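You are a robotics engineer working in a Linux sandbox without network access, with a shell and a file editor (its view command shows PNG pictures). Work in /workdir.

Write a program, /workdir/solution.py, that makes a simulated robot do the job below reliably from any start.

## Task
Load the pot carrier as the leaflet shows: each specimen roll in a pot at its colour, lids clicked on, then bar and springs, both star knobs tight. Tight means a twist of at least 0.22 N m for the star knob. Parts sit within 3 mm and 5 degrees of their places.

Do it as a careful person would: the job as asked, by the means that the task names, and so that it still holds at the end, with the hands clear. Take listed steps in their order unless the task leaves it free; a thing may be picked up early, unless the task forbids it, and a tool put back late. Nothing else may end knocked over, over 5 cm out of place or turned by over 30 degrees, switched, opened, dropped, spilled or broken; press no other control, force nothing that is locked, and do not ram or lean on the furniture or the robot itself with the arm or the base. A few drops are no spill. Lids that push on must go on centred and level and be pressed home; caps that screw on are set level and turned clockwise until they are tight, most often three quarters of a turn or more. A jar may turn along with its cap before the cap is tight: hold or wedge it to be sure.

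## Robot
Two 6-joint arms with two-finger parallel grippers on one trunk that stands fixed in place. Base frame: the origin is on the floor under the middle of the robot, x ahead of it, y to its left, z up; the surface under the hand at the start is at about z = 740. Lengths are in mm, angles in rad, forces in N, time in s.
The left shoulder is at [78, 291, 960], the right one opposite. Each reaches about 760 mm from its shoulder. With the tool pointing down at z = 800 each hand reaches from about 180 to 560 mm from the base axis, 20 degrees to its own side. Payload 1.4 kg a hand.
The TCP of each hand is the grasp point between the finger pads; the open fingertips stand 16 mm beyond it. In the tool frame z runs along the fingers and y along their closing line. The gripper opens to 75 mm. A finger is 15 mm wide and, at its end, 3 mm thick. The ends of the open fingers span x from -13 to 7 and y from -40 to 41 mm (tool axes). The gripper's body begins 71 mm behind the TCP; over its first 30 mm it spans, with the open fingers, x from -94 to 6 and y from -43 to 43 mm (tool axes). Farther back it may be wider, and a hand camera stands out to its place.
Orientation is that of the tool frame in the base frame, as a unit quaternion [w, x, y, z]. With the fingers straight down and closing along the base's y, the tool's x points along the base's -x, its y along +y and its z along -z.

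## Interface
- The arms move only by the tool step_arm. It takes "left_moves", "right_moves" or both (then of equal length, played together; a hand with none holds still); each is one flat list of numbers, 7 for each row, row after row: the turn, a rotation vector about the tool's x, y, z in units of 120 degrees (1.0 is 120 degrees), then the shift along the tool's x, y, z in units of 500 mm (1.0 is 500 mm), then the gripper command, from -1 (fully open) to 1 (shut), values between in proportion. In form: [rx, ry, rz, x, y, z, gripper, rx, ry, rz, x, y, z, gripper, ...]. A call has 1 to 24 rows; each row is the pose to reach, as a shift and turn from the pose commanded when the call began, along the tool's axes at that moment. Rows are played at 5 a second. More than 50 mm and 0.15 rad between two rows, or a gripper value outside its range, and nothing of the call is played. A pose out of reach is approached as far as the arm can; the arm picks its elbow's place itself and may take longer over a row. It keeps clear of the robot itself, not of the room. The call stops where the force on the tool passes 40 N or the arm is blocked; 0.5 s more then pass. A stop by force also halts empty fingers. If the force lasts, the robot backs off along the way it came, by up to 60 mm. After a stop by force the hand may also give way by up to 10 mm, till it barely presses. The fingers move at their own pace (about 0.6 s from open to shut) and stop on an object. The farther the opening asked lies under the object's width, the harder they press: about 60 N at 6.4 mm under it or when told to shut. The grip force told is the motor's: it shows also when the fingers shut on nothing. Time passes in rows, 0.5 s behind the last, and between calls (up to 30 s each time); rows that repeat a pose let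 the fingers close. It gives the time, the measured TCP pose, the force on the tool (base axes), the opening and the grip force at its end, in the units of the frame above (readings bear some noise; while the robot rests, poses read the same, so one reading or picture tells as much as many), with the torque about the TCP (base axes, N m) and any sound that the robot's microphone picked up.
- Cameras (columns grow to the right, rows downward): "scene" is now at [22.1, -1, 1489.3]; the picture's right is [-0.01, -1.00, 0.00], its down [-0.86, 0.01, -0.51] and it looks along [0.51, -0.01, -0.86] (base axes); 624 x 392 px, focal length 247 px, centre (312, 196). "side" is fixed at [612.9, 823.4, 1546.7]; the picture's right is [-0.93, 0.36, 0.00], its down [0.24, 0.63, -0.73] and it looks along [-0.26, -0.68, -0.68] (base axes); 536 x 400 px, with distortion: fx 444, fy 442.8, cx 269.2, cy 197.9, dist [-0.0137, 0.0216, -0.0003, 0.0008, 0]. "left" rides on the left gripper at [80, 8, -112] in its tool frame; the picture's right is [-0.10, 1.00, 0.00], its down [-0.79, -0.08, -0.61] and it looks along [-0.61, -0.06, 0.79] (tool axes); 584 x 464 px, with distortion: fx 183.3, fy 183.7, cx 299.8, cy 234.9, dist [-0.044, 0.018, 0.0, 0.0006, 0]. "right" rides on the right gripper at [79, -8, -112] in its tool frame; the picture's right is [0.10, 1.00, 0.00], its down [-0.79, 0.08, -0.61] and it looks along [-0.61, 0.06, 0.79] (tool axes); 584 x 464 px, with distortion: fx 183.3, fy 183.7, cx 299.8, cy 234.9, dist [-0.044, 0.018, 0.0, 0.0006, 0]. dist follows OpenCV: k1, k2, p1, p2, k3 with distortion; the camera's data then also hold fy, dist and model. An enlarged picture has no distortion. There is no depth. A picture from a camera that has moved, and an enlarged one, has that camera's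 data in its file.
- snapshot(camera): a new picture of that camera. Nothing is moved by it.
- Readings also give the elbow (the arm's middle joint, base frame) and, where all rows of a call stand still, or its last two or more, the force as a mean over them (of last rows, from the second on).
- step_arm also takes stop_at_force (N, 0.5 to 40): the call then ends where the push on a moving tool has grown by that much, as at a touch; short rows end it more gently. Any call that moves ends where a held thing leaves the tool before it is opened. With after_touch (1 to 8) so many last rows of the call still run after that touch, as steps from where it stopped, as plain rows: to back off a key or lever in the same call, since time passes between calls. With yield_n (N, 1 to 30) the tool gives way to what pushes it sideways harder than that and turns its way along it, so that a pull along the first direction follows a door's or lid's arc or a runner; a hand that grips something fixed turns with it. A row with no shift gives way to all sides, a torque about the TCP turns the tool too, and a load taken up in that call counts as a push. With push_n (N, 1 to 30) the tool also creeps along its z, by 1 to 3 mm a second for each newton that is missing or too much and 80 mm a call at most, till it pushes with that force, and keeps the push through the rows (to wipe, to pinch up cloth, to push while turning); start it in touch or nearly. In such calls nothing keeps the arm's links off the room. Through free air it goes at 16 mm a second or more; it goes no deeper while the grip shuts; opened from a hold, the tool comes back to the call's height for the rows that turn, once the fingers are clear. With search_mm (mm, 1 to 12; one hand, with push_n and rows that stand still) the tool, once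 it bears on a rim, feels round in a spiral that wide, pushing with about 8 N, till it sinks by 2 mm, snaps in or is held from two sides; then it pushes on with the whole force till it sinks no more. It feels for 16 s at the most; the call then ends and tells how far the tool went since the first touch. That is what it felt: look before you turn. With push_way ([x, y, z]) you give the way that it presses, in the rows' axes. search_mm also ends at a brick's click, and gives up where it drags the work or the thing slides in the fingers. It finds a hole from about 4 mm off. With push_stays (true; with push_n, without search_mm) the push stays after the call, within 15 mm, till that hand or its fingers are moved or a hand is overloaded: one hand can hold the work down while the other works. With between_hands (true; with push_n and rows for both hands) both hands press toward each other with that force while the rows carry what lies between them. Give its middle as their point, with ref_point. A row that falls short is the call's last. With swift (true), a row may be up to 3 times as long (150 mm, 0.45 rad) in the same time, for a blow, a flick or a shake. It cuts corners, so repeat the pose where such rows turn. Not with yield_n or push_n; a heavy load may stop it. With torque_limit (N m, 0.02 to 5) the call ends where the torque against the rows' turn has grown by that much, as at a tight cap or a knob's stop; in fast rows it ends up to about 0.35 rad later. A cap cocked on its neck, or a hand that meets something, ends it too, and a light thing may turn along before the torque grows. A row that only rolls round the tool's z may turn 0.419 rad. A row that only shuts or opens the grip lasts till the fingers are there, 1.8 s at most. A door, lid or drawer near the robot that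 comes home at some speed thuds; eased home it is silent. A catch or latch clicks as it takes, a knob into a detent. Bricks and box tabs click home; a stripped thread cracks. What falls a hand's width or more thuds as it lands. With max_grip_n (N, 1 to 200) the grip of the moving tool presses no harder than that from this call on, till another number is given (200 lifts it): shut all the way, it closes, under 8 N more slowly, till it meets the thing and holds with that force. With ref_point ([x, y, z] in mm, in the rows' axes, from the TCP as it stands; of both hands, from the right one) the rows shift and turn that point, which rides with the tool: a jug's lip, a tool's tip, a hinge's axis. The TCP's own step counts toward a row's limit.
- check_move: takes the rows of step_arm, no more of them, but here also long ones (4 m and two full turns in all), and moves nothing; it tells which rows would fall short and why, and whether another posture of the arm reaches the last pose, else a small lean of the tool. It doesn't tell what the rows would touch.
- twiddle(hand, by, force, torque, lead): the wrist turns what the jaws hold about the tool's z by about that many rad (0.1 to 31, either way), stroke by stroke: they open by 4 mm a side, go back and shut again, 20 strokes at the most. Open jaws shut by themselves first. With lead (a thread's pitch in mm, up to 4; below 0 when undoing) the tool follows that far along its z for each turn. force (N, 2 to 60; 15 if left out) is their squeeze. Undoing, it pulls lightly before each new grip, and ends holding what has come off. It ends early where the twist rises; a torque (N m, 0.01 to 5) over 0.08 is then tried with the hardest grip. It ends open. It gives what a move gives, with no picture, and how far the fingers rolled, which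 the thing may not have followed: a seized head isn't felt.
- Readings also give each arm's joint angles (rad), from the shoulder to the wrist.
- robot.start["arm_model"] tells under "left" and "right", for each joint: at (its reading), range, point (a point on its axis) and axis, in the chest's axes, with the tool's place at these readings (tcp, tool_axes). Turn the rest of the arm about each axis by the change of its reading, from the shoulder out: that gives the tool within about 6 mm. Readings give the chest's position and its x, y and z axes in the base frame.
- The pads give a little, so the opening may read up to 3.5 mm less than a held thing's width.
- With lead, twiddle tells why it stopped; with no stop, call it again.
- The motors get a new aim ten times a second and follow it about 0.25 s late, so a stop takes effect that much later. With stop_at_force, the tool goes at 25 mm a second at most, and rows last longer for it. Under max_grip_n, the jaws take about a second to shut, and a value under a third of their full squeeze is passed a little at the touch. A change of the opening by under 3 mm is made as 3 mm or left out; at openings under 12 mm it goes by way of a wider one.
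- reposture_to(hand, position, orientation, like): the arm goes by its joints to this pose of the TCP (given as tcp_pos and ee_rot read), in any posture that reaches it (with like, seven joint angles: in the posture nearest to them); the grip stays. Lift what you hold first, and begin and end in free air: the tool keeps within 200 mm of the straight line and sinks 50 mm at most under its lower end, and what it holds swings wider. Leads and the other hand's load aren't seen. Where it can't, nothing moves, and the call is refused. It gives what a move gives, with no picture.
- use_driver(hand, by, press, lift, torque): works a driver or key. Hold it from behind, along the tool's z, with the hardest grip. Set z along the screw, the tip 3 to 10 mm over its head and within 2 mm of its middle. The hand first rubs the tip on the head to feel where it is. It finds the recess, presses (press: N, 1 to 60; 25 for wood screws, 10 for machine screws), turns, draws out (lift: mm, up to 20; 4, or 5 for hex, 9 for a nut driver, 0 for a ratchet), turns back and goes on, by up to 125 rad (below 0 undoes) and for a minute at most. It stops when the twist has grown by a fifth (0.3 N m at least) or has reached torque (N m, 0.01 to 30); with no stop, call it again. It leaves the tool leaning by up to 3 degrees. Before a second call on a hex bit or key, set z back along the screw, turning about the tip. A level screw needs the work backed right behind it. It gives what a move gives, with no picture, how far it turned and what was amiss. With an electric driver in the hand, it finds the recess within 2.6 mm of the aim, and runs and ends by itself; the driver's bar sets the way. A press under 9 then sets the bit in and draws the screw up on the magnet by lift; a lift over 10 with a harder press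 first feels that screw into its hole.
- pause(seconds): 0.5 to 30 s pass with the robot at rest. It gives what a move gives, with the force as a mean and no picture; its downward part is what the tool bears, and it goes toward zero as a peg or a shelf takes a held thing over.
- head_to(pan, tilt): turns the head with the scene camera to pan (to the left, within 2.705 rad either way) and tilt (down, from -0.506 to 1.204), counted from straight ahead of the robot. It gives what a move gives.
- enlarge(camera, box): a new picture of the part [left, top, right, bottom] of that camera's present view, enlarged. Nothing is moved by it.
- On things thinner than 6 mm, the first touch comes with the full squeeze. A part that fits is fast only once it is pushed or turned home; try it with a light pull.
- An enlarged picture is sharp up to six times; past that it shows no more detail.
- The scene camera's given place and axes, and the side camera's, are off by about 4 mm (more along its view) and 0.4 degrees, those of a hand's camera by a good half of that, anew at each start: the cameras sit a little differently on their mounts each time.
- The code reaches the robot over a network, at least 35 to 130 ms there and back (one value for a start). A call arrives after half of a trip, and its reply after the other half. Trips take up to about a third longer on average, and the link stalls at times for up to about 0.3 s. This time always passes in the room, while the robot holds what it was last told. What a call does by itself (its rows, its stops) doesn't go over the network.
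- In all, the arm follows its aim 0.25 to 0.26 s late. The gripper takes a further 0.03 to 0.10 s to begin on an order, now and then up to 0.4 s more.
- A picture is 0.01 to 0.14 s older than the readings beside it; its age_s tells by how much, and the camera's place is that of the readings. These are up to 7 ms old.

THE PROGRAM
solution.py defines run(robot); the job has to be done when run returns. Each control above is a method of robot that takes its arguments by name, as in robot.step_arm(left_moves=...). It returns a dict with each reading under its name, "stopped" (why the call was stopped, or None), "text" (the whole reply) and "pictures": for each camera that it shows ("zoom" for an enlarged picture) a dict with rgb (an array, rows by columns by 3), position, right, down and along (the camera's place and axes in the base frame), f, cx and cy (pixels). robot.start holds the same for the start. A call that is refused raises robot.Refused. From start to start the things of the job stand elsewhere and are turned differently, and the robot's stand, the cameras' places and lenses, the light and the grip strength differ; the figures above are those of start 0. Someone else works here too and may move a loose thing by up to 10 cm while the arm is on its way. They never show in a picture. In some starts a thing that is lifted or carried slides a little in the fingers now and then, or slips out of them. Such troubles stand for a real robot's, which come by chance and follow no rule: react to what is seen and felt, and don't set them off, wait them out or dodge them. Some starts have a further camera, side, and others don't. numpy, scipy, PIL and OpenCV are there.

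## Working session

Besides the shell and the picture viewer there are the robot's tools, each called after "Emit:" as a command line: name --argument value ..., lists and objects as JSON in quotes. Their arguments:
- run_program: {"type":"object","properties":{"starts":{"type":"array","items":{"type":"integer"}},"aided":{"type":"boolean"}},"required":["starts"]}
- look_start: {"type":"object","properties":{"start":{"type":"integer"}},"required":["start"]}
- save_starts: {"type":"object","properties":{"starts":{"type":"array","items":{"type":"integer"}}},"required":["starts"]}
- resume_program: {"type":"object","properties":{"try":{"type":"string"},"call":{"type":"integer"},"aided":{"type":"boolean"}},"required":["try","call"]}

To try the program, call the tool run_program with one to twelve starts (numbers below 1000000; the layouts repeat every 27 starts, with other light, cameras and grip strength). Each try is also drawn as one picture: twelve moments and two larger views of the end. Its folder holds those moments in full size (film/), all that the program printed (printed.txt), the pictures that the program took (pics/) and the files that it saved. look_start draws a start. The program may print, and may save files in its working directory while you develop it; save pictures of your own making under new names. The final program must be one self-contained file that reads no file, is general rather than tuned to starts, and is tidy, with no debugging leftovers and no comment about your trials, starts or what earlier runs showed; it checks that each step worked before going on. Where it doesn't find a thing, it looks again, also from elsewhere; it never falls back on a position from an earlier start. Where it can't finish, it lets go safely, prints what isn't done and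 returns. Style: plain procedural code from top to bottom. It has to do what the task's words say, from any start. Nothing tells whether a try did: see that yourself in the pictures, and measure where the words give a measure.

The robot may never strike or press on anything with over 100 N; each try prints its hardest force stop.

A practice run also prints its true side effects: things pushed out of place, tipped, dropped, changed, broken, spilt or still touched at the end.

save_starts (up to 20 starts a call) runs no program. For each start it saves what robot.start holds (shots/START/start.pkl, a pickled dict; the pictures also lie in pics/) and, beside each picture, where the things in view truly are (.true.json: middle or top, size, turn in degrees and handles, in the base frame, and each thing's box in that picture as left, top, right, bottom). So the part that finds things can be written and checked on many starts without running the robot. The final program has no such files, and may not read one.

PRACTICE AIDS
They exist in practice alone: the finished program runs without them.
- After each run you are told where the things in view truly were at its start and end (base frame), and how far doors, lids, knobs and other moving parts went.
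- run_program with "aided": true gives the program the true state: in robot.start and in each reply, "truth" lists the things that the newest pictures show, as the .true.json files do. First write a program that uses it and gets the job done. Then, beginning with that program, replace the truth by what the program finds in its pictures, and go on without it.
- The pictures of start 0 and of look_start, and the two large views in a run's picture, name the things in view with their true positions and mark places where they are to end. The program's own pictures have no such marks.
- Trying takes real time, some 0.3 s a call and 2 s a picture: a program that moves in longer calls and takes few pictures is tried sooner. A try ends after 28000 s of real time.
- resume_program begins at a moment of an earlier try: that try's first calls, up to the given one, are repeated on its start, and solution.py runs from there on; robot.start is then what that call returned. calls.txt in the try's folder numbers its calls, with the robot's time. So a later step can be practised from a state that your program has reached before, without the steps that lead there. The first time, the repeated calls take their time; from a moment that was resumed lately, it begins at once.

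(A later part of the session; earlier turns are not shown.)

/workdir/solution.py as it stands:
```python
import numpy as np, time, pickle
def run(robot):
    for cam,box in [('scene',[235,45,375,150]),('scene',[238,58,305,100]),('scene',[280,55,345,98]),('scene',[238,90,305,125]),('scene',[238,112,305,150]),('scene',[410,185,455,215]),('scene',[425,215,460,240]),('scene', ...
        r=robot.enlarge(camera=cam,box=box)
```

View /workdir/m.png

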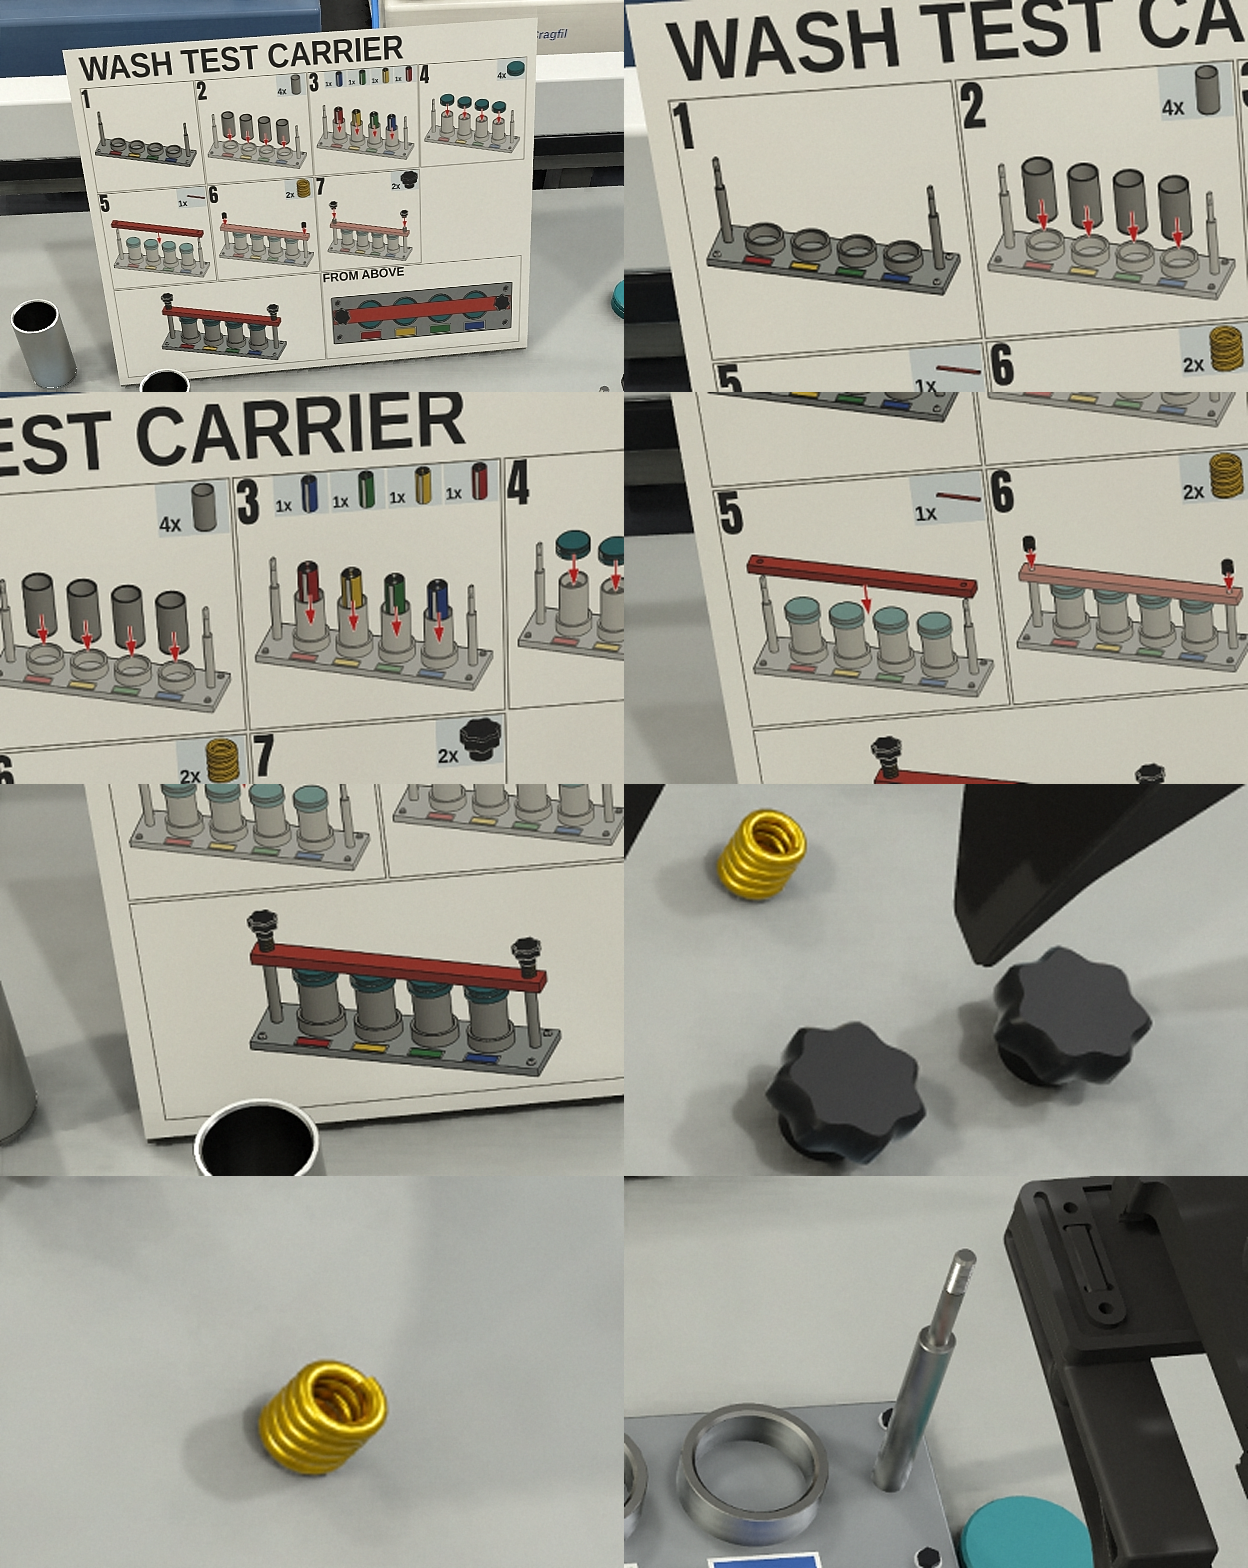

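View /workdir/m1.png

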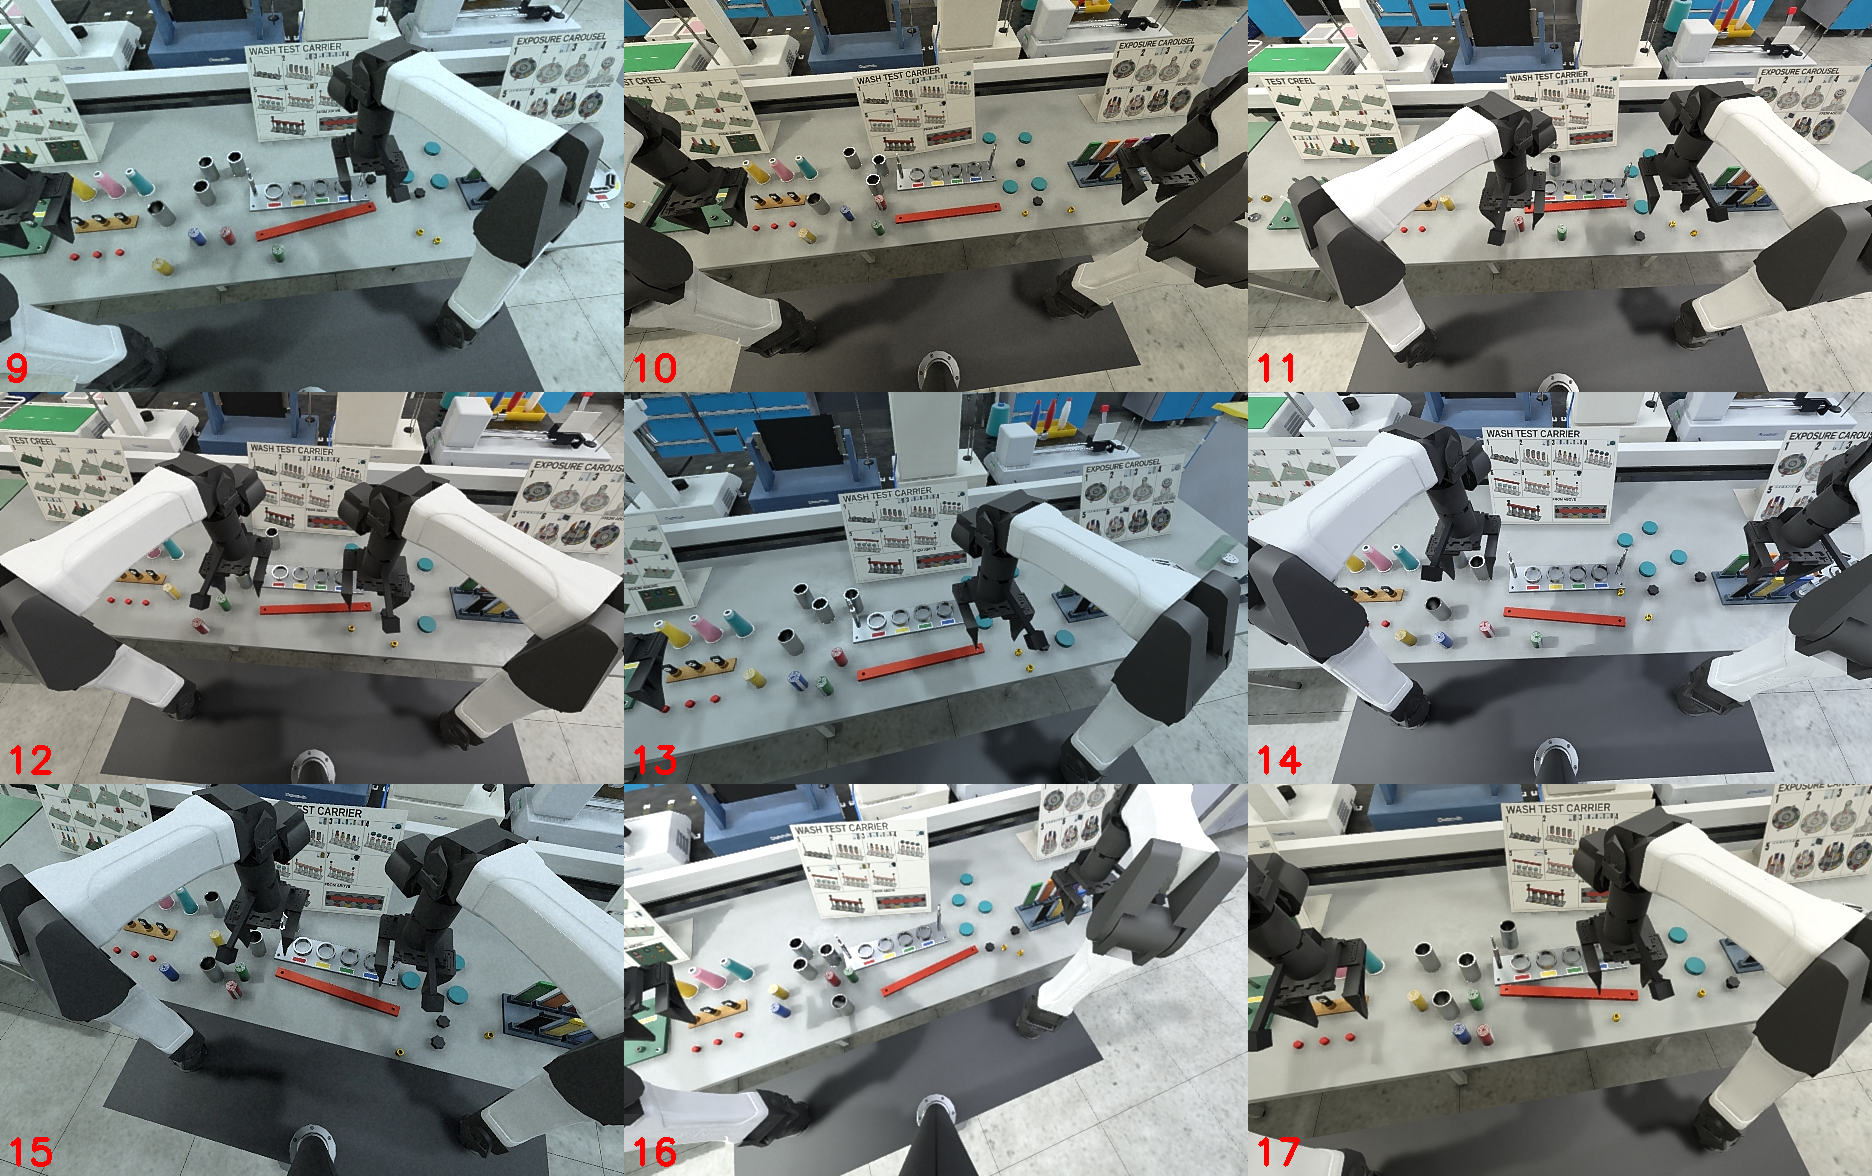

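```bash
cd /workdir; mkdir -p dev; cat > dev/lay2.py <<'E'
import json,glob,pickle,numpy as np,cv2
def truth(s):
    th={}
    for f in glob.glob(f'/workdir/shots/{s%27}/pics/*.true.json'):
        for t in json.load(open(f))['things']:
            th[(t['name'],tuple(t['centre']))]=t
    return list(th.values())
if __name__=='__main__':
  ims=[]
  col={'small':(90,90,90),'red':(0,0,255),'yellow':(0,200,255),'green':(0,160,0),'blue':(255,0,0),'test':(160,160,0),'star':(0,0,0)}
  for s in range(27):
    im=np.full((240,380,3),255,np.uint8)
    P=lambda x,y:(int(210-y/4),int(225-x/4))
    for sy in (300,-300):
        cv2.circle(im,P(60,sy),3,(0,0,0),-1)
        for r in (500,600,700): cv2.circle(im,P(60,sy),r//4,(215,215,215),1)
    rs=[]
    for t in truth(s):
        x,y,z=t['centre']; n=t['name'].split()[0]
        if t['name']=='clamp bar':
            a=np.radians(t['yaw']); cv2.line(im,P(x+182*np.cos(a),y+182*np.sin(a)),P(x-182*np.cos(a),y-182*np.sin(a)),(0,80,255),6)
        else:
            cv2.circle(im,P(x,y),int(t['size'][0]/8),col.get(n,(0,140,200)),-1)
        rs.append((int(min(np.hypot(x-60,y-300),np.hypot(x-60,y+300))),t['name'].split()[-1]))
    rs.sort()
    T=truth(s)
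    gaps=sorted((round(np.hypot(*(np.array(a['centre'][:2])-b['centre'][:2]))-a['size'][0]/2-b['size'][0]/2),a['name'].split()[-1],b['name'].split()[-1]) for i,a in enumerate(T) for b in T[:i] if 'bar' not in a['name']+b['name'])
    print(s,rs[:2],rs[-3:],gaps[:2])
    cv2.putText(im,str(s),(5,20),0,.7,(0,0,255),2); cv2.rectangle(im,(0,0),(379,239),(0,0,0),1)
    ims.append(im)
  ims+= [ims[0]*0]*3
  cv2.imwrite('/workdir/m.png',np.vstack([np.hstack(ims[i:i+5]) for i in range(0,30,5)]))
E
python3 dev/lay2.py
```

```text
0 [(307, 'spring'), (314, 'knob')] [(591, 'pot'), (637, 'lid'), (657, 'lid')] [(39, 'lid', 'lid'), (42, 'pot', 'roll')]
1 [(297, 'spring'), (309, 'roll')] [(591, 'lid'), (613, 'pot'), (665, 'lid')] [(35, 'spring', 'spring'), (43, 'knob', 'lid')]
2 [(179, 'spring'), (253, 'knob')] [(553, 'pot'), (570, 'lid'), (571, 'lid')] [(35, 'knob', 'lid'), (40, 'lid', 'spring')]
3 [(289, 'roll'), (297, 'spring')] [(615, 'lid'), (681, 'pot'), (735, 'lid')] [(42, 'lid', 'spring'), (47, 'knob', 'spring')]
4 [(230, 'roll'), (253, 'roll')] [(549, 'lid'), (589, 'pot'), (634, 'lid')] [(28, 'knob', 'spring'), (43, 'knob', 'lid')]
5 [(324, 'roll'), (329, 'spring')] [(613, 'lid'), (696, 'lid'), (700, 'pot')] [(29, 'lid', 'lid'), (39, 'pot', 'pot')]
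6 [(236, 'spring'), (245, 'roll')] [(530, 'pot'), (572, 'pot'), (585, 'lid')] [(43, 'pot', 'pot'), (52, 'knob', 'lid')]
7 [(259, 'roll'), (267, 'roll')] [(574, 'spring'), (666, 'lid'), (733, 'lid')] [(25, 'lid', 'lid'), (50, 'roll', 'roll')]
8 [(263, 'knob'), (263, 'spring')] [(507, 'lid'), (585, 'lid'), (615, 'pot')] [(40, 'knob', 'spring'), (45, 'roll', 'roll')]
9 [(236, 'roll'), (250, 'spring')] [(557, 'lid'), (558, 'pot'), (600, 'lid')] [(32, 'spring', 'spring'), (39, 'lid', 'lid')]
10 [(292, 'roll'), (293, 'spring')] [(581, 'pot'), (649, 'lid'), (650, 'lid')] [(30, 'pot', 'roll'), (39, 'knob', 'lid')]
11 [(284, 'knob'), (323, 'roll')] [(643, 'pot'), (660, 'lid'), (721, 'pot')] [(49, 'roll', 'roll'), (54, 'pot', 'pot')]
12 [(229, 'roll'), (232, 'spring')] [(582, 'pot'), (611, 'lid'), (643, 'pot')] [(42, 'pot', 'pot'), (66, 'roll', 'roll')]
13 [(255, 'spring'), (306, 'spring')] [(597, 'lid'), (621, 'pot'), (628, 'lid')] [(36, 'spring', 'spring'), (42, 'roll', 'roll')]
14 [(181, 'roll'), (217, 'roll')] [(529, 'lid'), (548, 'pot'), (584, 'lid')] [(38, 'knob', 'lid'), (45, 'pot', 'pot')]
15 [(200, 'roll'), (201, 'knob')] [(470, 'pot'), (489, 'pot'), (513, 'lid')] [(27, 'roll', 'roll'), (46, 'roll', 'pot')]
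16 [(290, 'spring'), (295, 'pot')] [(510, 'pot'), (549, 'lid'), (648, 'lid')] [(26, 'knob', 'spring'), (29, 'roll', 'roll')]
17 [(303, 'spring'), (327, 'roll')] [(549, 'lid'), (600, 'lid'), (637, 'pot')] [(25, 'roll', 'roll'), (32, 'roll', 'pot')]
18 [(342, 'roll'), (371, 'spring')] [(622, 'lid'), (721, 'lid'), (755, 'pot')] [(30, 'roll', 'pot'), (45, 'knob', 'spring')]
19 [(316, 'knob'), (322, 'roll')] [(576, 'pot'), (625, 'lid'), (698, 'lid')] [(34, 'knob', 'spring'), (35, 'pot', 'roll')]
20 [(327, 'roll'), (333, 'spring')] [(583, 'pot'), (615, 'lid'), (616, 'pot')] [(47, 'knob', 'spring'), (48, 'knob', 'spring')]
21 [(230, 'spring'), (255, 'roll')] [(581, 'lid'), (596, 'lid'), (657, 'pot')] [(28, 'knob', 'spring'), (31, 'lid', 'lid')]
22 [(175, 'knob'), (209, 'spring')] [(455, 'lid'), (514, 'lid'), (562, 'pot')] [(35, 'pot', 'pot'), (57, 'knob', 'spring')]
23 [(189, 'roll'), (205, 'roll')] [(678, 'lid'), (690, 'lid'), (701, 'lid')] [(23, 'roll', 'roll'), (40, 'roll', 'pot')]
24 [(211, 'spring'), (239, 'roll')] [(524, 'lid'), (524, 'pot'), (603, 'lid')] [(32, 'roll', 'pot'), (35, 'knob', 'lid')]
25 [(241, 'roll'), (265, 'spring')] [(584, 'pot'), (615, 'lid'), (662, 'pot')] [(29, 'knob', 'spring'), (42, 'lid', 'spring')]
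26 [(216, 'spring'), (269, 'spring')] [(523, 'lid'), (542, 'lid'), (597, 'pot')] [(34, 'roll', 'roll'), (39, 'pot', 'pot')]
```

View /workdir/m.png

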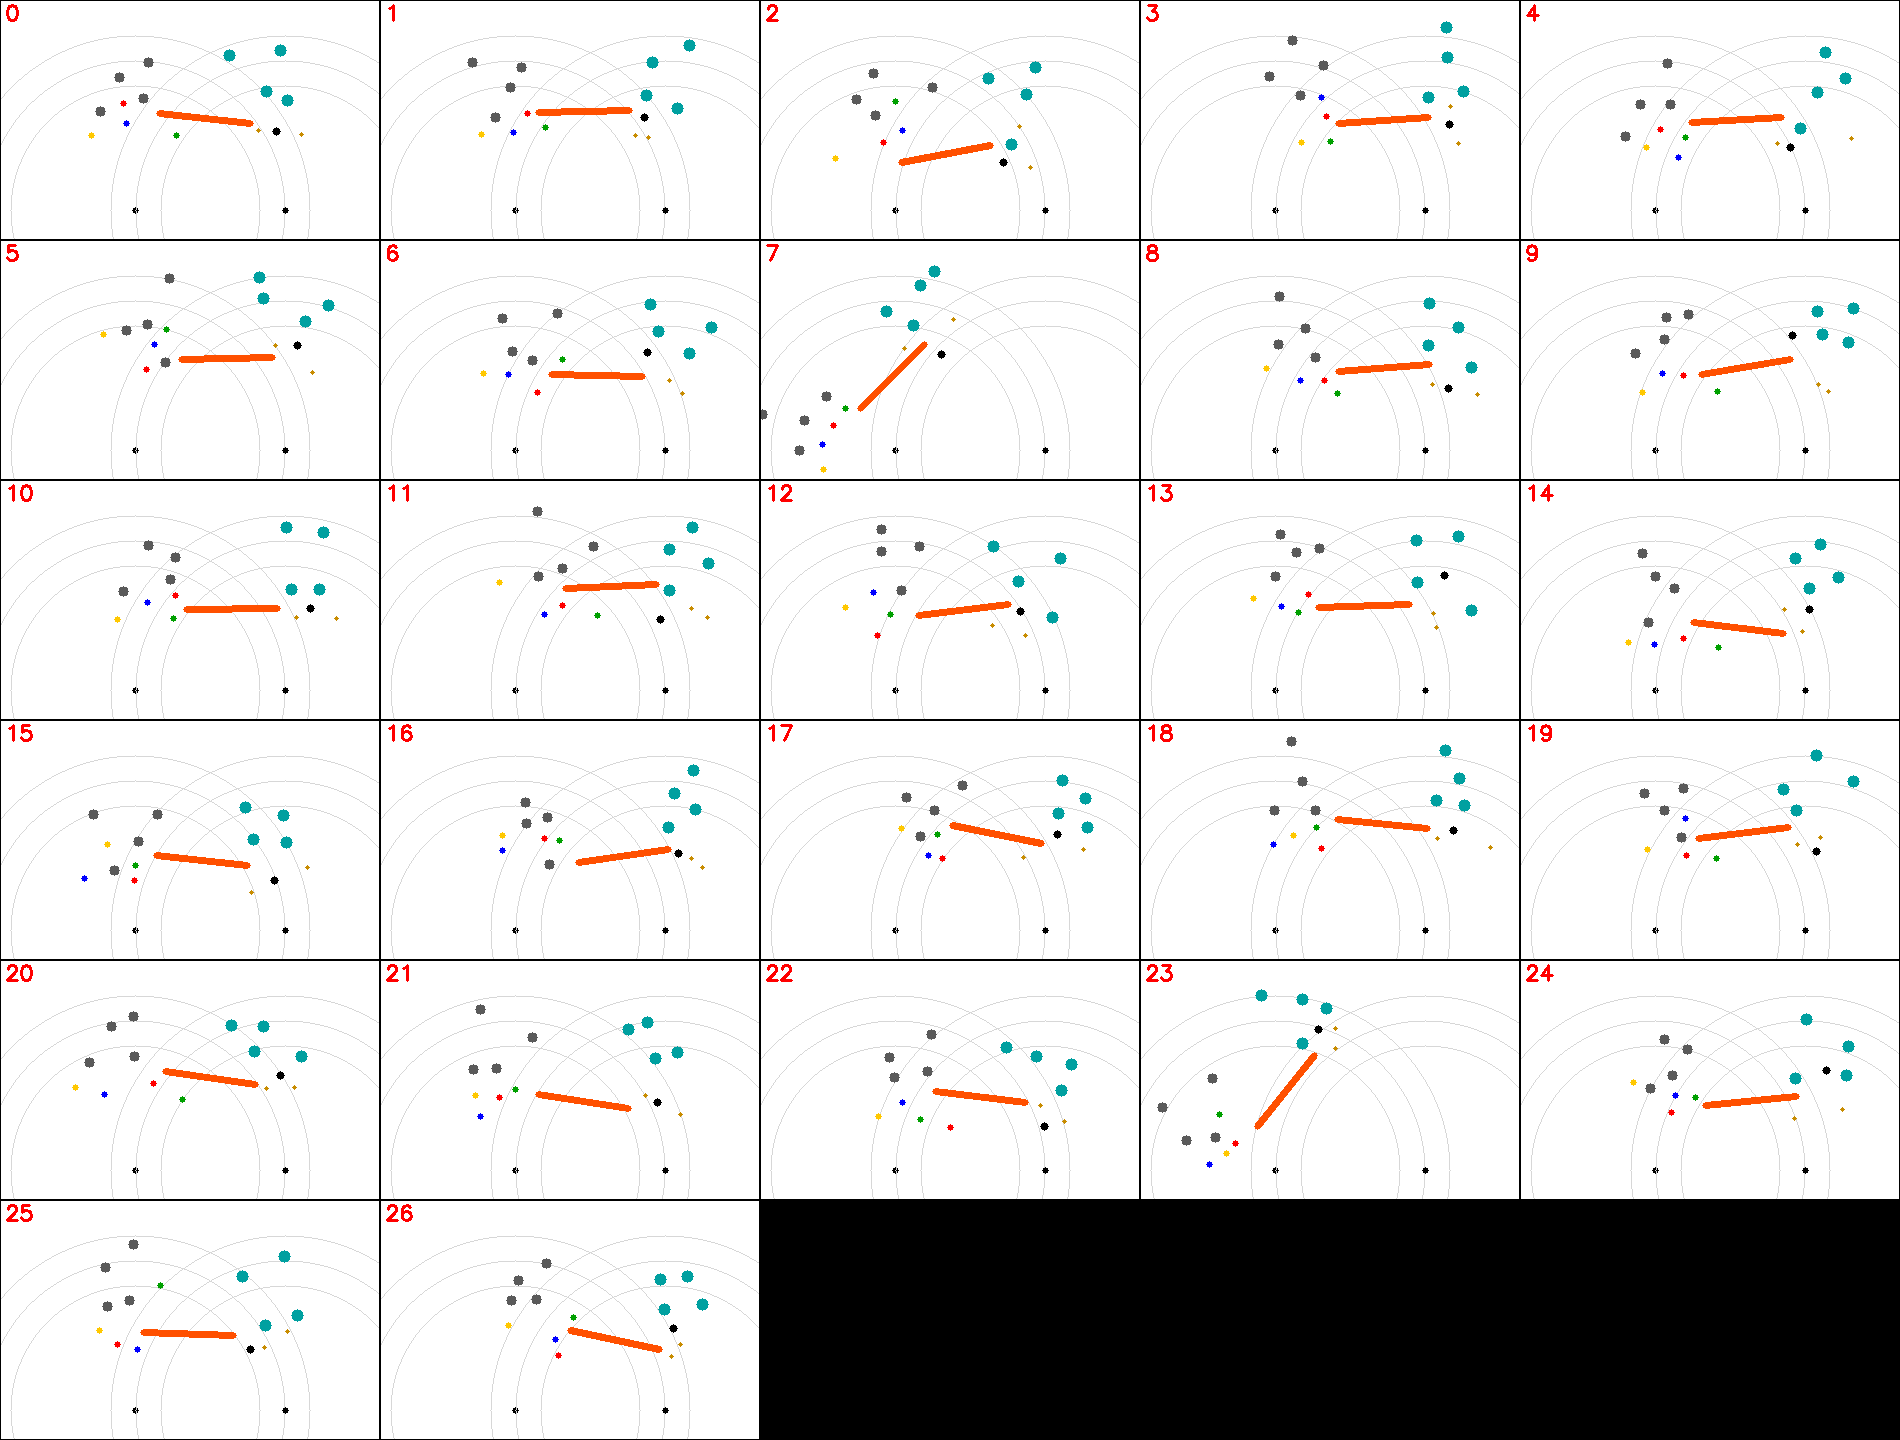

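```bash
cd /workdir; cat > dev/k0.py <<'E'
import pickle,numpy as np
from scipy.spatial.transform import Rotation as R
np.set_printoptions(precision=3,suppress=True,linewidth=160)
def zero(m,qt):
    P=np.array(m['point'],float);A=np.array(m['axis'],float);tcp=np.array(m['tcp']);T=np.array(m['tool_axes']).T
    for j in range(7):
        if j==2: continue
        r=R.from_rotvec(A[j]/np.linalg.norm(A[j])*(qt[j]-m['at'][j])).as_matrix()
        P[j+1:]=(P[j+1:]-P[j])@r.T+P[j];A[j+1:]=A[j+1:]@r.T;tcp=r@(tcp-P[j])+P[j];T=r@T
    return P,A,tcp,T
for s in (0,2,7):
  d=pickle.load(open(f'shots/{s}/start.pkl','rb'))
  for h in('left','right'):
    P,A,t,T=zero(d['arm_model'][h],[0,0,0,np.pi/2,np.pi/2,np.pi/2,0])
    print(s,h,d[h+'_joint angles'],d[h+'_tcp_pos'],d[h+'_ee_rot'])
    if s==0: print(np.hstack([P,A]))
    print(t,T.ravel())
E
python3 dev/k0.py
```

```text
0 left [0.482, 0.182, 0.0, 1.456, 1.496, 1.573, 0.482] [298.4, 152.7, 1022.5] [0.004, 0.0, 1.0, -0.002]
[[ 60.    300.    -40.9     0.      0.     -1.   ]
 [ 79.994 299.955   0.      0.      1.      0.   ]
 [ 79.994 299.955   0.      0.      0.      0.   ]
 [ 80.008 299.961 264.049   0.      1.      0.   ]
 [325.04  299.935 324.02    0.      1.     -0.   ]
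 [364.51  299.938 249.945   1.     -0.     -0.   ]
 [324.993 299.942 214.716   0.     -0.      1.   ]]
[280.999 300.026  83.71 ] [-1. -0. -0.  0.  1.  0.  0.  0. -1.]
0 right [-0.475, 0.099, 0.0, 1.56, 1.477, 1.581, -0.473] [279.5, -437.3, 1020.5] [0.001, 0.001, 1.0, -0.006]
[[  60.    -300.     -40.9      0.       0.       1.   ]
 [  79.991 -299.947    0.       0.       1.       0.   ]
 [  79.991 -299.947    0.       0.       0.       0.   ]
 [  80.025 -299.955  264.004    0.       1.       0.   ]
 [ 325.022 -299.969  324.047    0.       1.       0.   ]
 [ 364.459 -299.998  249.977   -1.      -0.       0.   ]
 [ 324.955 -300.021  214.742   -0.      -0.      -1.   ]]
[ 281.022 -300.026   83.677] [-1.  0. -0.  0.  1. -0.  0. -0. -1.]
2 left [-0.764, 0.061, 0.0, 1.592, 1.478, 1.583, -0.763] [222.8, 500.7, 1022.9] [0.0, 0.0, 1.0, 0.008]
[281.038 300.076  83.706] [-1.  0.  0.  0.  1.  0.  0.  0. -1.]
2 right [0.003, 0.475, 0.0, 1.623, 1.045, 1.574, -0.002] [398.2, -299.5, 883.5] [-0.001, -0.003, 1.0, -0.002]
[ 280.991 -300.04    83.738] [-1. -0. -0. -0.  1. -0.  0. -0. -1.]
7 left [-0.346, -0.051, 0.0, 1.709, 1.487, 1.571, -0.344] [255.9, 386.5, 1021.6] [-0.002, -0.001, 1.0, -0.001]
[281.059 299.944  83.69 ] [-1.  0.  0.  0.  1. -0. -0. -0. -1.]
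7 right [-0.003, 0.475, 0.0, 1.623, 1.045, 1.576, -0.002] [398.1, -301.8, 883.4] [-0.001, 0.001, 1.0, -0.003]
[ 280.911 -299.985   83.649] [-1. -0. -0. -0.  1. -0.  0. -0. -1.]
```

```bash
cd /workdir
cat > dev/kin.py <<'E'
import numpy as np
from scipy.spatial.transform import Rotation as Rot
def rx(a): c,s=np.cos(a),np.sin(a); return np.array([[1,0,0],[0,c,-s],[0,s,c]])
def ry(a): c,s=np.cos(a),np.sin(a); return np.array([[c,0,s],[0,1,0],[-s,0,c]])
def rz(a): c,s=np.cos(a),np.sin(a); return np.array([[c,-s,0],[s,c,0],[0,0,1]])
DOWN=np.diag([-1.,1,-1])
SIDE={'left':1,'right':-1}
def pose(R,p):
    T=np.eye(4);T[:3,:3]=R;T[:3,3]=p;return T
def canon(h,q7):
    """yaw, shoulder, elbow, pitch, swing, roll with right-handed axes, zero = upper arm up, forearm level, tool down"""
    s=SIDE[h];q=q7
    return np.array([-s*q[0],q[1],q[3]-np.pi/2,q[4]-np.pi/2,s*(q[5]-np.pi/2),s*q[6]])
def uncanon(h,q):
    s=SIDE[h]
    return [-s*q[0],q[1],0.,q[2]+np.pi/2,q[3]+np.pi/2,s*q[4]+np.pi/2,s*q[5]]
LINK=np.array([[20,0,0],[0,0,264],[245,0,60],[0,0,-74.07],[0,0,0],[-44,0,-166.23]],float)
AX=[rz,ry,ry,ry,rx,rz]; AXV=np.array([[0,0,1],[0,1,0],[0,1,0],[0,1,0],[1,0,0],[0,0,1]],float)
LO=np.array([-2.5,-1.536,0.035-np.pi/2,-1.536-np.pi/2,-1.536,-2.059]);HI=np.array([2.5,2.059,3.054-np.pi/2,1.536-np.pi/2,1.536,2.059])
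def chain(h,q):
    p=np.array([60.,300*SIDE[h],960]);R=np.eye(3);P=[];A=[];Rs=[]
    for j in range(6):
        P.append(p);A.append(R@AXV[j]);R=R@AX[j](q[j]);Rs.append(R);p=p+R@LINK[j]
    return pose(R@DOWN,p),np.array(P),np.array(A),Rs
def fk(h,q): return chain(h,q)[0]
def ik(h,T):
    R=T[:3,:3]@DOWN;W=T[:3,3]-R@LINK[5]-[60,300*SIDE[h],960]
    q1=np.arctan2(W[1],W[0]);M=rz(-q1)@R
    q5=-np.arcsin(M[1,2]);pit=np.arctan2(M[0,2],M[2,2]);q6=np.arctan2(M[1,0],M[1,1])
    v=rz(-q1)@W-ry(pit)@LINK[3]-LINK[0];d=np.hypot(v[0],v[2]);L=np.hypot(245,60)
    c=(d*d-264**2-L*L)/(2*264*L)
    if abs(c)>1: return None
    b=np.arccos(c);q3=b-np.arctan2(245,60)
    q2=np.arctan2(v[0],v[2])-np.arctan2(L*np.sin(b),264+L*np.cos(b))
    return np.array([q1,q2,q3,pit-q2-q3,q5,q6])
def ok(q,m=0.): return q is not None and np.all(q>LO+m) and np.all(q<HI-m)
def tool(p,yaw,lean=0.,side=0.):
    return pose(rz(yaw)@ry(-lean)@rx(side)@DOWN,p)
def readpose(r,h):
    w,x,y,z=r[h+'_ee_rot'];return pose(Rot.from_quat([x,y,z,w]).as_matrix(),r[h+'_tcp_pos'])
if __name__=='__main__':
    import pickle
    np.set_printoptions(precision=3,suppress=True,linewidth=160)
    for s in (0,5,7):
        d=pickle.load(open(f'shots/{s}/start.pkl','rb'))
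        for h in SIDE:
            q=canon(h,d['arm_model'][h]['at']);T=fk(h,q);print(T[:3,3]-d[h+'_tcp_pos'],ik(h,readpose(d,h))-q)
    for z in (750,810,850,890,930,980):
        out=[]
        for lean in range(-20,81,10):
            rs=[r for r in range(60,800,2) if ok(ik('left',tool([60+r,300,z],0,np.radians(lean))),.01)]
            out.append(f'{lean}:{rs[0]}-{rs[-1]}' if rs else f'{lean}:-')
        print(z,' '.join(out))
E
python3 dev/kin.py
```

```text
[-0.08   0.063  0.097] [ 0.001  0.001 -0.     0.    -0.001 -0.001]
[-0.12  -0.194  0.026] [ 0.    -0.     0.    -0.     0.001  0.   ]
[-0.047  0.205  0.091] [-0.001  0.     0.    -0.    -0.     0.001]
[-0.024  0.011 -0.093] [ 0. -0. -0.  0. -0. -0.]
[-0.149 -0.149  0.322] [ 0.     0.     0.001 -0.001 -0.    -0.001]
[-0.03  -0.011 -0.079] [ 0.001  0.    -0.001  0.001 -0.001 -0.001]
750 -20:60-406 -10:60-450 0:60-490 10:100-532 20:144-576 30:188-616 40:230-656 50:262-690 60:328-718 70:422-738 80:510-748
810 -20:60-390 -10:60-440 0:60-484 10:60-524 20:60-568 30:138-612 40:204-652 50:256-690 60:294-722 70:354-746 80:466-760
850 -20:60-368 -10:60-424 0:60-474 10:60-516 20:60-560 30:68-604 40:114-646 50:216-686 60:280-720 70:318-746 80:414-764
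890 -20:60-338 -10:60-400 0:60-456 10:60-504 20:60-546 30:60-592 40:94-636 50:142-678 60:184-714 70:302-744 80:336-764
930 -20:60-292 -10:60-366 0:60-432 10:60-486 20:60-532 30:60-576 40:74-622 50:118-666 60:168-706 70:206-738 80:318-762
980 -20:- -10:86-288 0:66-380 10:60-452 20:60-506 30:60-552 40:74-600 50:100-648 60:132-690 70:184-726 80:220-754
```

```bash
cd /workdir; cat > dev/exp_base.py <<'E'
import pickle,time
np.set_printoptions(precision=2,suppress=True,linewidth=170)
S={}
LOG=[]
def setup(robot):
    S['robot']=robot;S['r']=robot.start
    S['cmd']={h:readpose(robot.start,h) for h in SIDE};S['grip']={h:-1. for h in SIDE}
def keep(r):
    if 'time_s' in r and 'left_tcp_pos' in r: S['r']=r
    return r
def now(h): return readpose(S['r'],h)
def joints(h): return canon(h,S['r'][h+'_joint angles'])
def row(C,T,g):
    D=np.linalg.inv(C)@T
    return [*(Rot.from_matrix(D[:3,:3]).as_rotvec()/np.radians(120)),*(D[:3,3]/500),g]
def play(h,Ts,g=None,**kw):
    if g is not None: S['grip'][h]=g
    for i in range(0,len(Ts),24):
        part=Ts[i:i+24]
        rows=[float(x) for T in part for x in row(S['cmd'][h],T,S['grip'][h])]
        r=keep(S['robot'].step_arm(**{h+'_moves':rows},**kw))
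        S['cmd'][h]=part[-1]
        if r['stopped']: print('STOP',r['stopped']);S['cmd'][h]=now(h);break
    return r
def line(A,B,mm=35,rad=.11):
    w=Rot.from_matrix(A[:3,:3].T@B[:3,:3]).as_rotvec();d=B[:3,3]-A[:3,3]
    n=max(1,int(np.ceil(max(np.linalg.norm(d)/mm,np.linalg.norm(w)/rad))))
    return [pose(A[:3,:3]@Rot.from_rotvec(w*k/n).as_matrix(),A[:3,3]+d*k/n) for k in range(1,n+1)]
def jline(h,A,B,mm=35,rad=.11):
    a,b=ik(h,A),ik(h,B)
    if a is None: a=joints(h)
    for n in range(1,200):
        Ts=[A]+[fk(h,a+(b-a)*k/n) for k in range(1,n+1)]
        if all(len(line(x,y,mm,rad))==1 for x,y in zip(Ts,Ts[1:])): return Ts[1:]
def go(h,T,**kw): return play(h,jline(h,S['cmd'][h],T),**kw)
def err(h,T):
    M=now(h);return np.r_[M[:3,3]-T[:3,3],np.degrees(Rot.from_matrix(M[:3,:3]@T[:3,:3].T).as_rotvec())]
def pic(cam,box=None,tag=''):
    r=S['robot'].enlarge(camera=cam,box=[float(b) for b in box]) if box is not None else S['robot'].snapshot(camera=cam)
    p=r['pictures']['zoom' if box is not None else cam]
    LOG.append(dict(cam=cam,tag=tag,zoom=box is not None,pic=p,read={k:v for k,v in S['r'].items() if k not in('pictures','text')},cmd=dict(S['cmd'])))
    return p
def radial(h,x,y): return np.arctan2(y-300*SIDE[h],x-60)
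def dump(name='log.pkl'): pickle.dump(LOG,open(name,'wb'))
E
cat > dev/exp1.py <<'E'
def run(robot):
    setup(robot)
    park={h:fk(h,[SIDE[h]*1.35,-.2,.2,-.1,0,0]) for h in SIDE}
    for h in SIDE:
        r=go(h,park[h]);print(h,err(h,park[h]),list(r.get('pictures',{})))
    print(r['text'])
    print(robot.check_move(left_moves=[0,0,0,0,0,0,-1])['text'])
    print(robot.check_move(left_moves=[0,0,0,-1,0,0,-1])['text'])
    r=keep(robot.head_to(pan=-.08,tilt=.98));print(r['text'],list(r.get('pictures',{})))
    pic('scene',tag='survey')
    for x0 in range(150,460,90):
        for y0 in (105,160,215): pic('scene',[x0,y0,x0+104,y0+65],'survey')
    rng=np.random.default_rng(0)
    for h in SIDE:
        s=SIDE[h];n=0
        while n<16:
            x,y=rng.uniform(380,640),s*rng.uniform(0,260)-60;lean=rng.uniform(0,.7);z=rng.uniform(930,1000)
            T=tool([x,y,z],radial(h,x,y)+rng.uniform(-.7,.7)+s*.3,lean)
            if not ok(ik(h,T),.06) or ik(h,T)[2]<-1.0: continue
            n+=1
            t=time.time();go(h,T);e=err(h,T)
            print(h,T[:3,3],'q',ik(h,T),'dq',np.degrees(joints(h)-ik(h,T)),'e',e,S['r'][h+'_wrist_force'],round(time.time()-t,1))
            pic(h,tag='cal');pic(h,[170,130,430,337],tag='calz')
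        go(h,park[h])
    dump()
E
cat > mk.sh <<'E'
#!/bin/bash
# experiment builder
(sed '/^if __name__/,$d' dev/kin.py; cat dev/exp_base.py "$@") > solution.py
E
chmod +x mk.sh; ./mk.sh dev/exp1.py
```

```text
(no output)
```

Emit:
run_program --starts '[3]' --aided true

```text
start 3: the program ran to its end; ended at 87 s after 118 calls; force stops 0; side effects: none; picture: runs/006_start3/film.png
truly, at the start (base frame, mm): small test pot middle [595.0, 323.0, 780.0], turned -150.0 degrees; red specimen roll middle [436.0, 94.0, 772.0], turned 1.0 degrees; small test pot middle [520.0, 200.0, 780.0], turned -8.0 degrees; yellow specimen roll middle [330.0, 195.0, 772.0], turned -16.0 degrees; small test pot middle [738.0, 231.0, 780.0], turned -76.0 degrees; green specimen roll middle [334.0, 80.0, 772.0], turned 95.0 degrees; small test pot middle [638.0, 106.0, 780.0], turned 88.0 degrees; blue specimen roll middle [511.0, 114.0, 772.0], turned -74.0 degrees; clamp bar middle [417.0, -134.0, 747.0], turned -86.0 degrees; clamp spring middle [475.0, -403.0, 750.0], turned -135.0 degrees; clamp spring middle [326.0, -434.0, 750.0], turned -61.0 degrees; test pot lid middle [509.0, -313.0, 748.0], turned -108.0 degrees; test pot lid middle [536.0, -452.0, 748.0], turned -166.0 degrees; test pot lid middle [669.0, -391.0, 748.0], turned -2.0 degrees; test pot lid middle [790.0, -387.0, 748.0], turned 161.0 degrees; star knob middle [401.0, -399.0, 752.0], turned -164.0 degrees
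truly, at the end (base frame, mm): small test pot middle [595.0, 323.0, 780.0], turned -150.0 degrees; red specimen roll middle [436.0, 94.0, 772.0], turned 1.0 degrees; small test pot middle [520.0, 200.0, 780.0], turned -8.0 degrees; yellow specimen roll middle [330.0, 195.0, 772.0], turned -16.0 degrees; small test pot middle [738.0, 231.0, 780.0], turned -76.0 degrees; green specimen roll middle [334.0, 80.0, 772.0], turned 95.0 degrees; small test pot middle [638.0, 106.0, 780.0], turned 88.0 degrees; blue specimen roll middle [511.0, 114.0, 772.0], turned -74.0 degrees; clamp bar middle [417.0, -134.0, 747.0], turned -86.0 degrees; clamp spring middle [475.0, -403.0, 750.0], turned -135.0 degrees; clamp spring middle [326.0, -434.0, 750.0], turned -61.0 degrees; test pot lid middle [509.0, -313.0, 748.0], turned -108.0 degrees; test pot lid middle [536.0, -452.0, 748.0], turned -166.0 degrees; test pot lid middle [669.0, -391.0, 748.0], turned -2.0 degrees; test pot lid middle [790.0, -387.0, 748.0], turned 161.0 degrees; star knob middle [401.0, -399.0, 752.0], turned -164.0 degrees
.24] e [-1.51  0.85 -0.3  -0.06 -0.15  0.46] [3.5, 1.1, 0.8] 0.9
right [ 423.43 -162.84  969.3 ] q [ 0.4   0.05  0.33 -1.   -0.13 -0.18] dq [-0.1   0.14 -0.09  0.19  0.18  0.44] e [-0.03 -0.36 -0.6  -0.19  0.09  0.32] [1.4, 0.1, 0.3] 0.8
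right [ 430.47 -196.77  936.23] q [ 0.25  0.28  0.11 -0.73  0.14  0.37] dq [ 0.09 -0.27  0.28 -0.24 -0.16 -0.14] e [-0.27 -0.13  0.77 -0.   -0.28 -0.05] [1.1, 1.0, 0.6] 0.8
right [528.56 -61.67 998.48] q [ 0.49  0.75 -0.81 -0.47 -0.1  -0.16] dq [ 0.12 -0.28  0.34 -0.21  0.11 -0.07] e [-1.06  1.67  1.02  0.26 -0.19  0.28] [-0.1, -0.7, -0.4] 0.9
right [ 463.12 -108.75  943.66] q [ 0.46  0.42 -0.08 -0.8  -0.09 -0.19] dq [ 0.19  0.32 -0.21  0.09  0.15  0.17] e [-0.02  1.25 -1.06  0.01  0.16  0.23] [1.7, 1.4, 0.4] 0.7
right [ 426.08 -160.9   980.81] q [ 0.3   0.58 -0.51 -0.1  -0.03 -0.81] dq [ 0.09 -0.33  0.3  -0.27 -0.08  0.22] e [-0.28 -0.2   0.49  0.01 -0.21  0.24] [-1.5, 0.6, -0.2] 1.1
right [ 482.72 -287.12  993.88] q [ 0.03  0.46 -0.38 -0.41  0.02  0.07] dq [ 0.27  0.18 -0.04  0.16 -0.48 -0.14] e [-0.32  0.82 -1.38 -0.41  0.26 -0.03] [1.9, 0.2, 1.9] 1.0
right [ 530.48 -111.28  964.22] q [ 0.34  0.61 -0.43 -0.7   0.22  0.37] dq [ 0.17 -0.1   0.01  0.23 -0.33 -0.37] e [-1.38 -0.02  0.28 -0.25  0.2  -0.41] [-3.0, -0.2, -0.6] 1.0
right [ 427.57 -310.38  963.69] q [-0.05  0.03  0.34 -0.93  0.09  0.14] dq [-0.02  0.54 -1.02  0.66  0.07  0.23] e [ 2.03  0.38  1.71 -0.02  0.15  0.33] [1.1, 0.1, 0.0] 0.9
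right [ 536.74 -230.33  934.57] q [ 0.12  0.42  0.01 -1.06  0.12  0.16] dq [-0.25 -0.13  0.03  0.44  0.06 -0.16] e [-1.54 -1.57  0.23  0.11  0.45 -0.24] [-2.4, -0.2, -0.7] 0.8
right [ 479.27 -144.64  984.68] q [ 0.42  0.24  0.07 -0.97 -0.24 -0.3 ] dq [ 0.09  0.29 -0.06 -0.46 -0.09  0.06] e [ 1.23  1.44 -1.18 -0.12 -0.12  0.04] [0.1, -1.0, -0.1] 0.7
right [ 587.79 -143.79  945.77] q [ 0.34  0.88 -0.83 -0.54 -0.28 -0.47] dq [-0.12 -0.83  0.91 -0.05  0.37  0.44] e [-1.99 -1.21  2.93  0.03  0.1   0.41] [-5.0, -0.9, -1.4] 0.7
right [ 510.96 -255.9   963.33] q [ 0.06  0.3   0.06 -0.98  0.14  0.2 ] dq [ 0.14  0.13  0.08 -0.28 -0.54 -0.38] e [ 0.74  0.1  -1.53 -0.22 -0.03 -0.45] [2.3, 0.4, 0.1] 0.9
right [481.76 -79.17 960.  ] q [ 0.49  0.72 -0.65 -0.38 -0.13 -0.4 ] dq [-0.07  0.41 -1.06  0.7   0.05  0.35] e [ 0.94 -0.23  1.5  -0.07  0.1   0.19] [-3.9, -1.5, -1.1] 0.8
right [532.44 -91.9  977.88] q [ 0.39  0.53 -0.33 -0.85  0.11  0.14] dq [ 0.03  0.65 -0.68  0.58  0.02 -0.  ] e [ 0.06  0.3  -2.98 -0.19  0.6   0.05] [-0.9, -0.3, -0.5] 0.9
```

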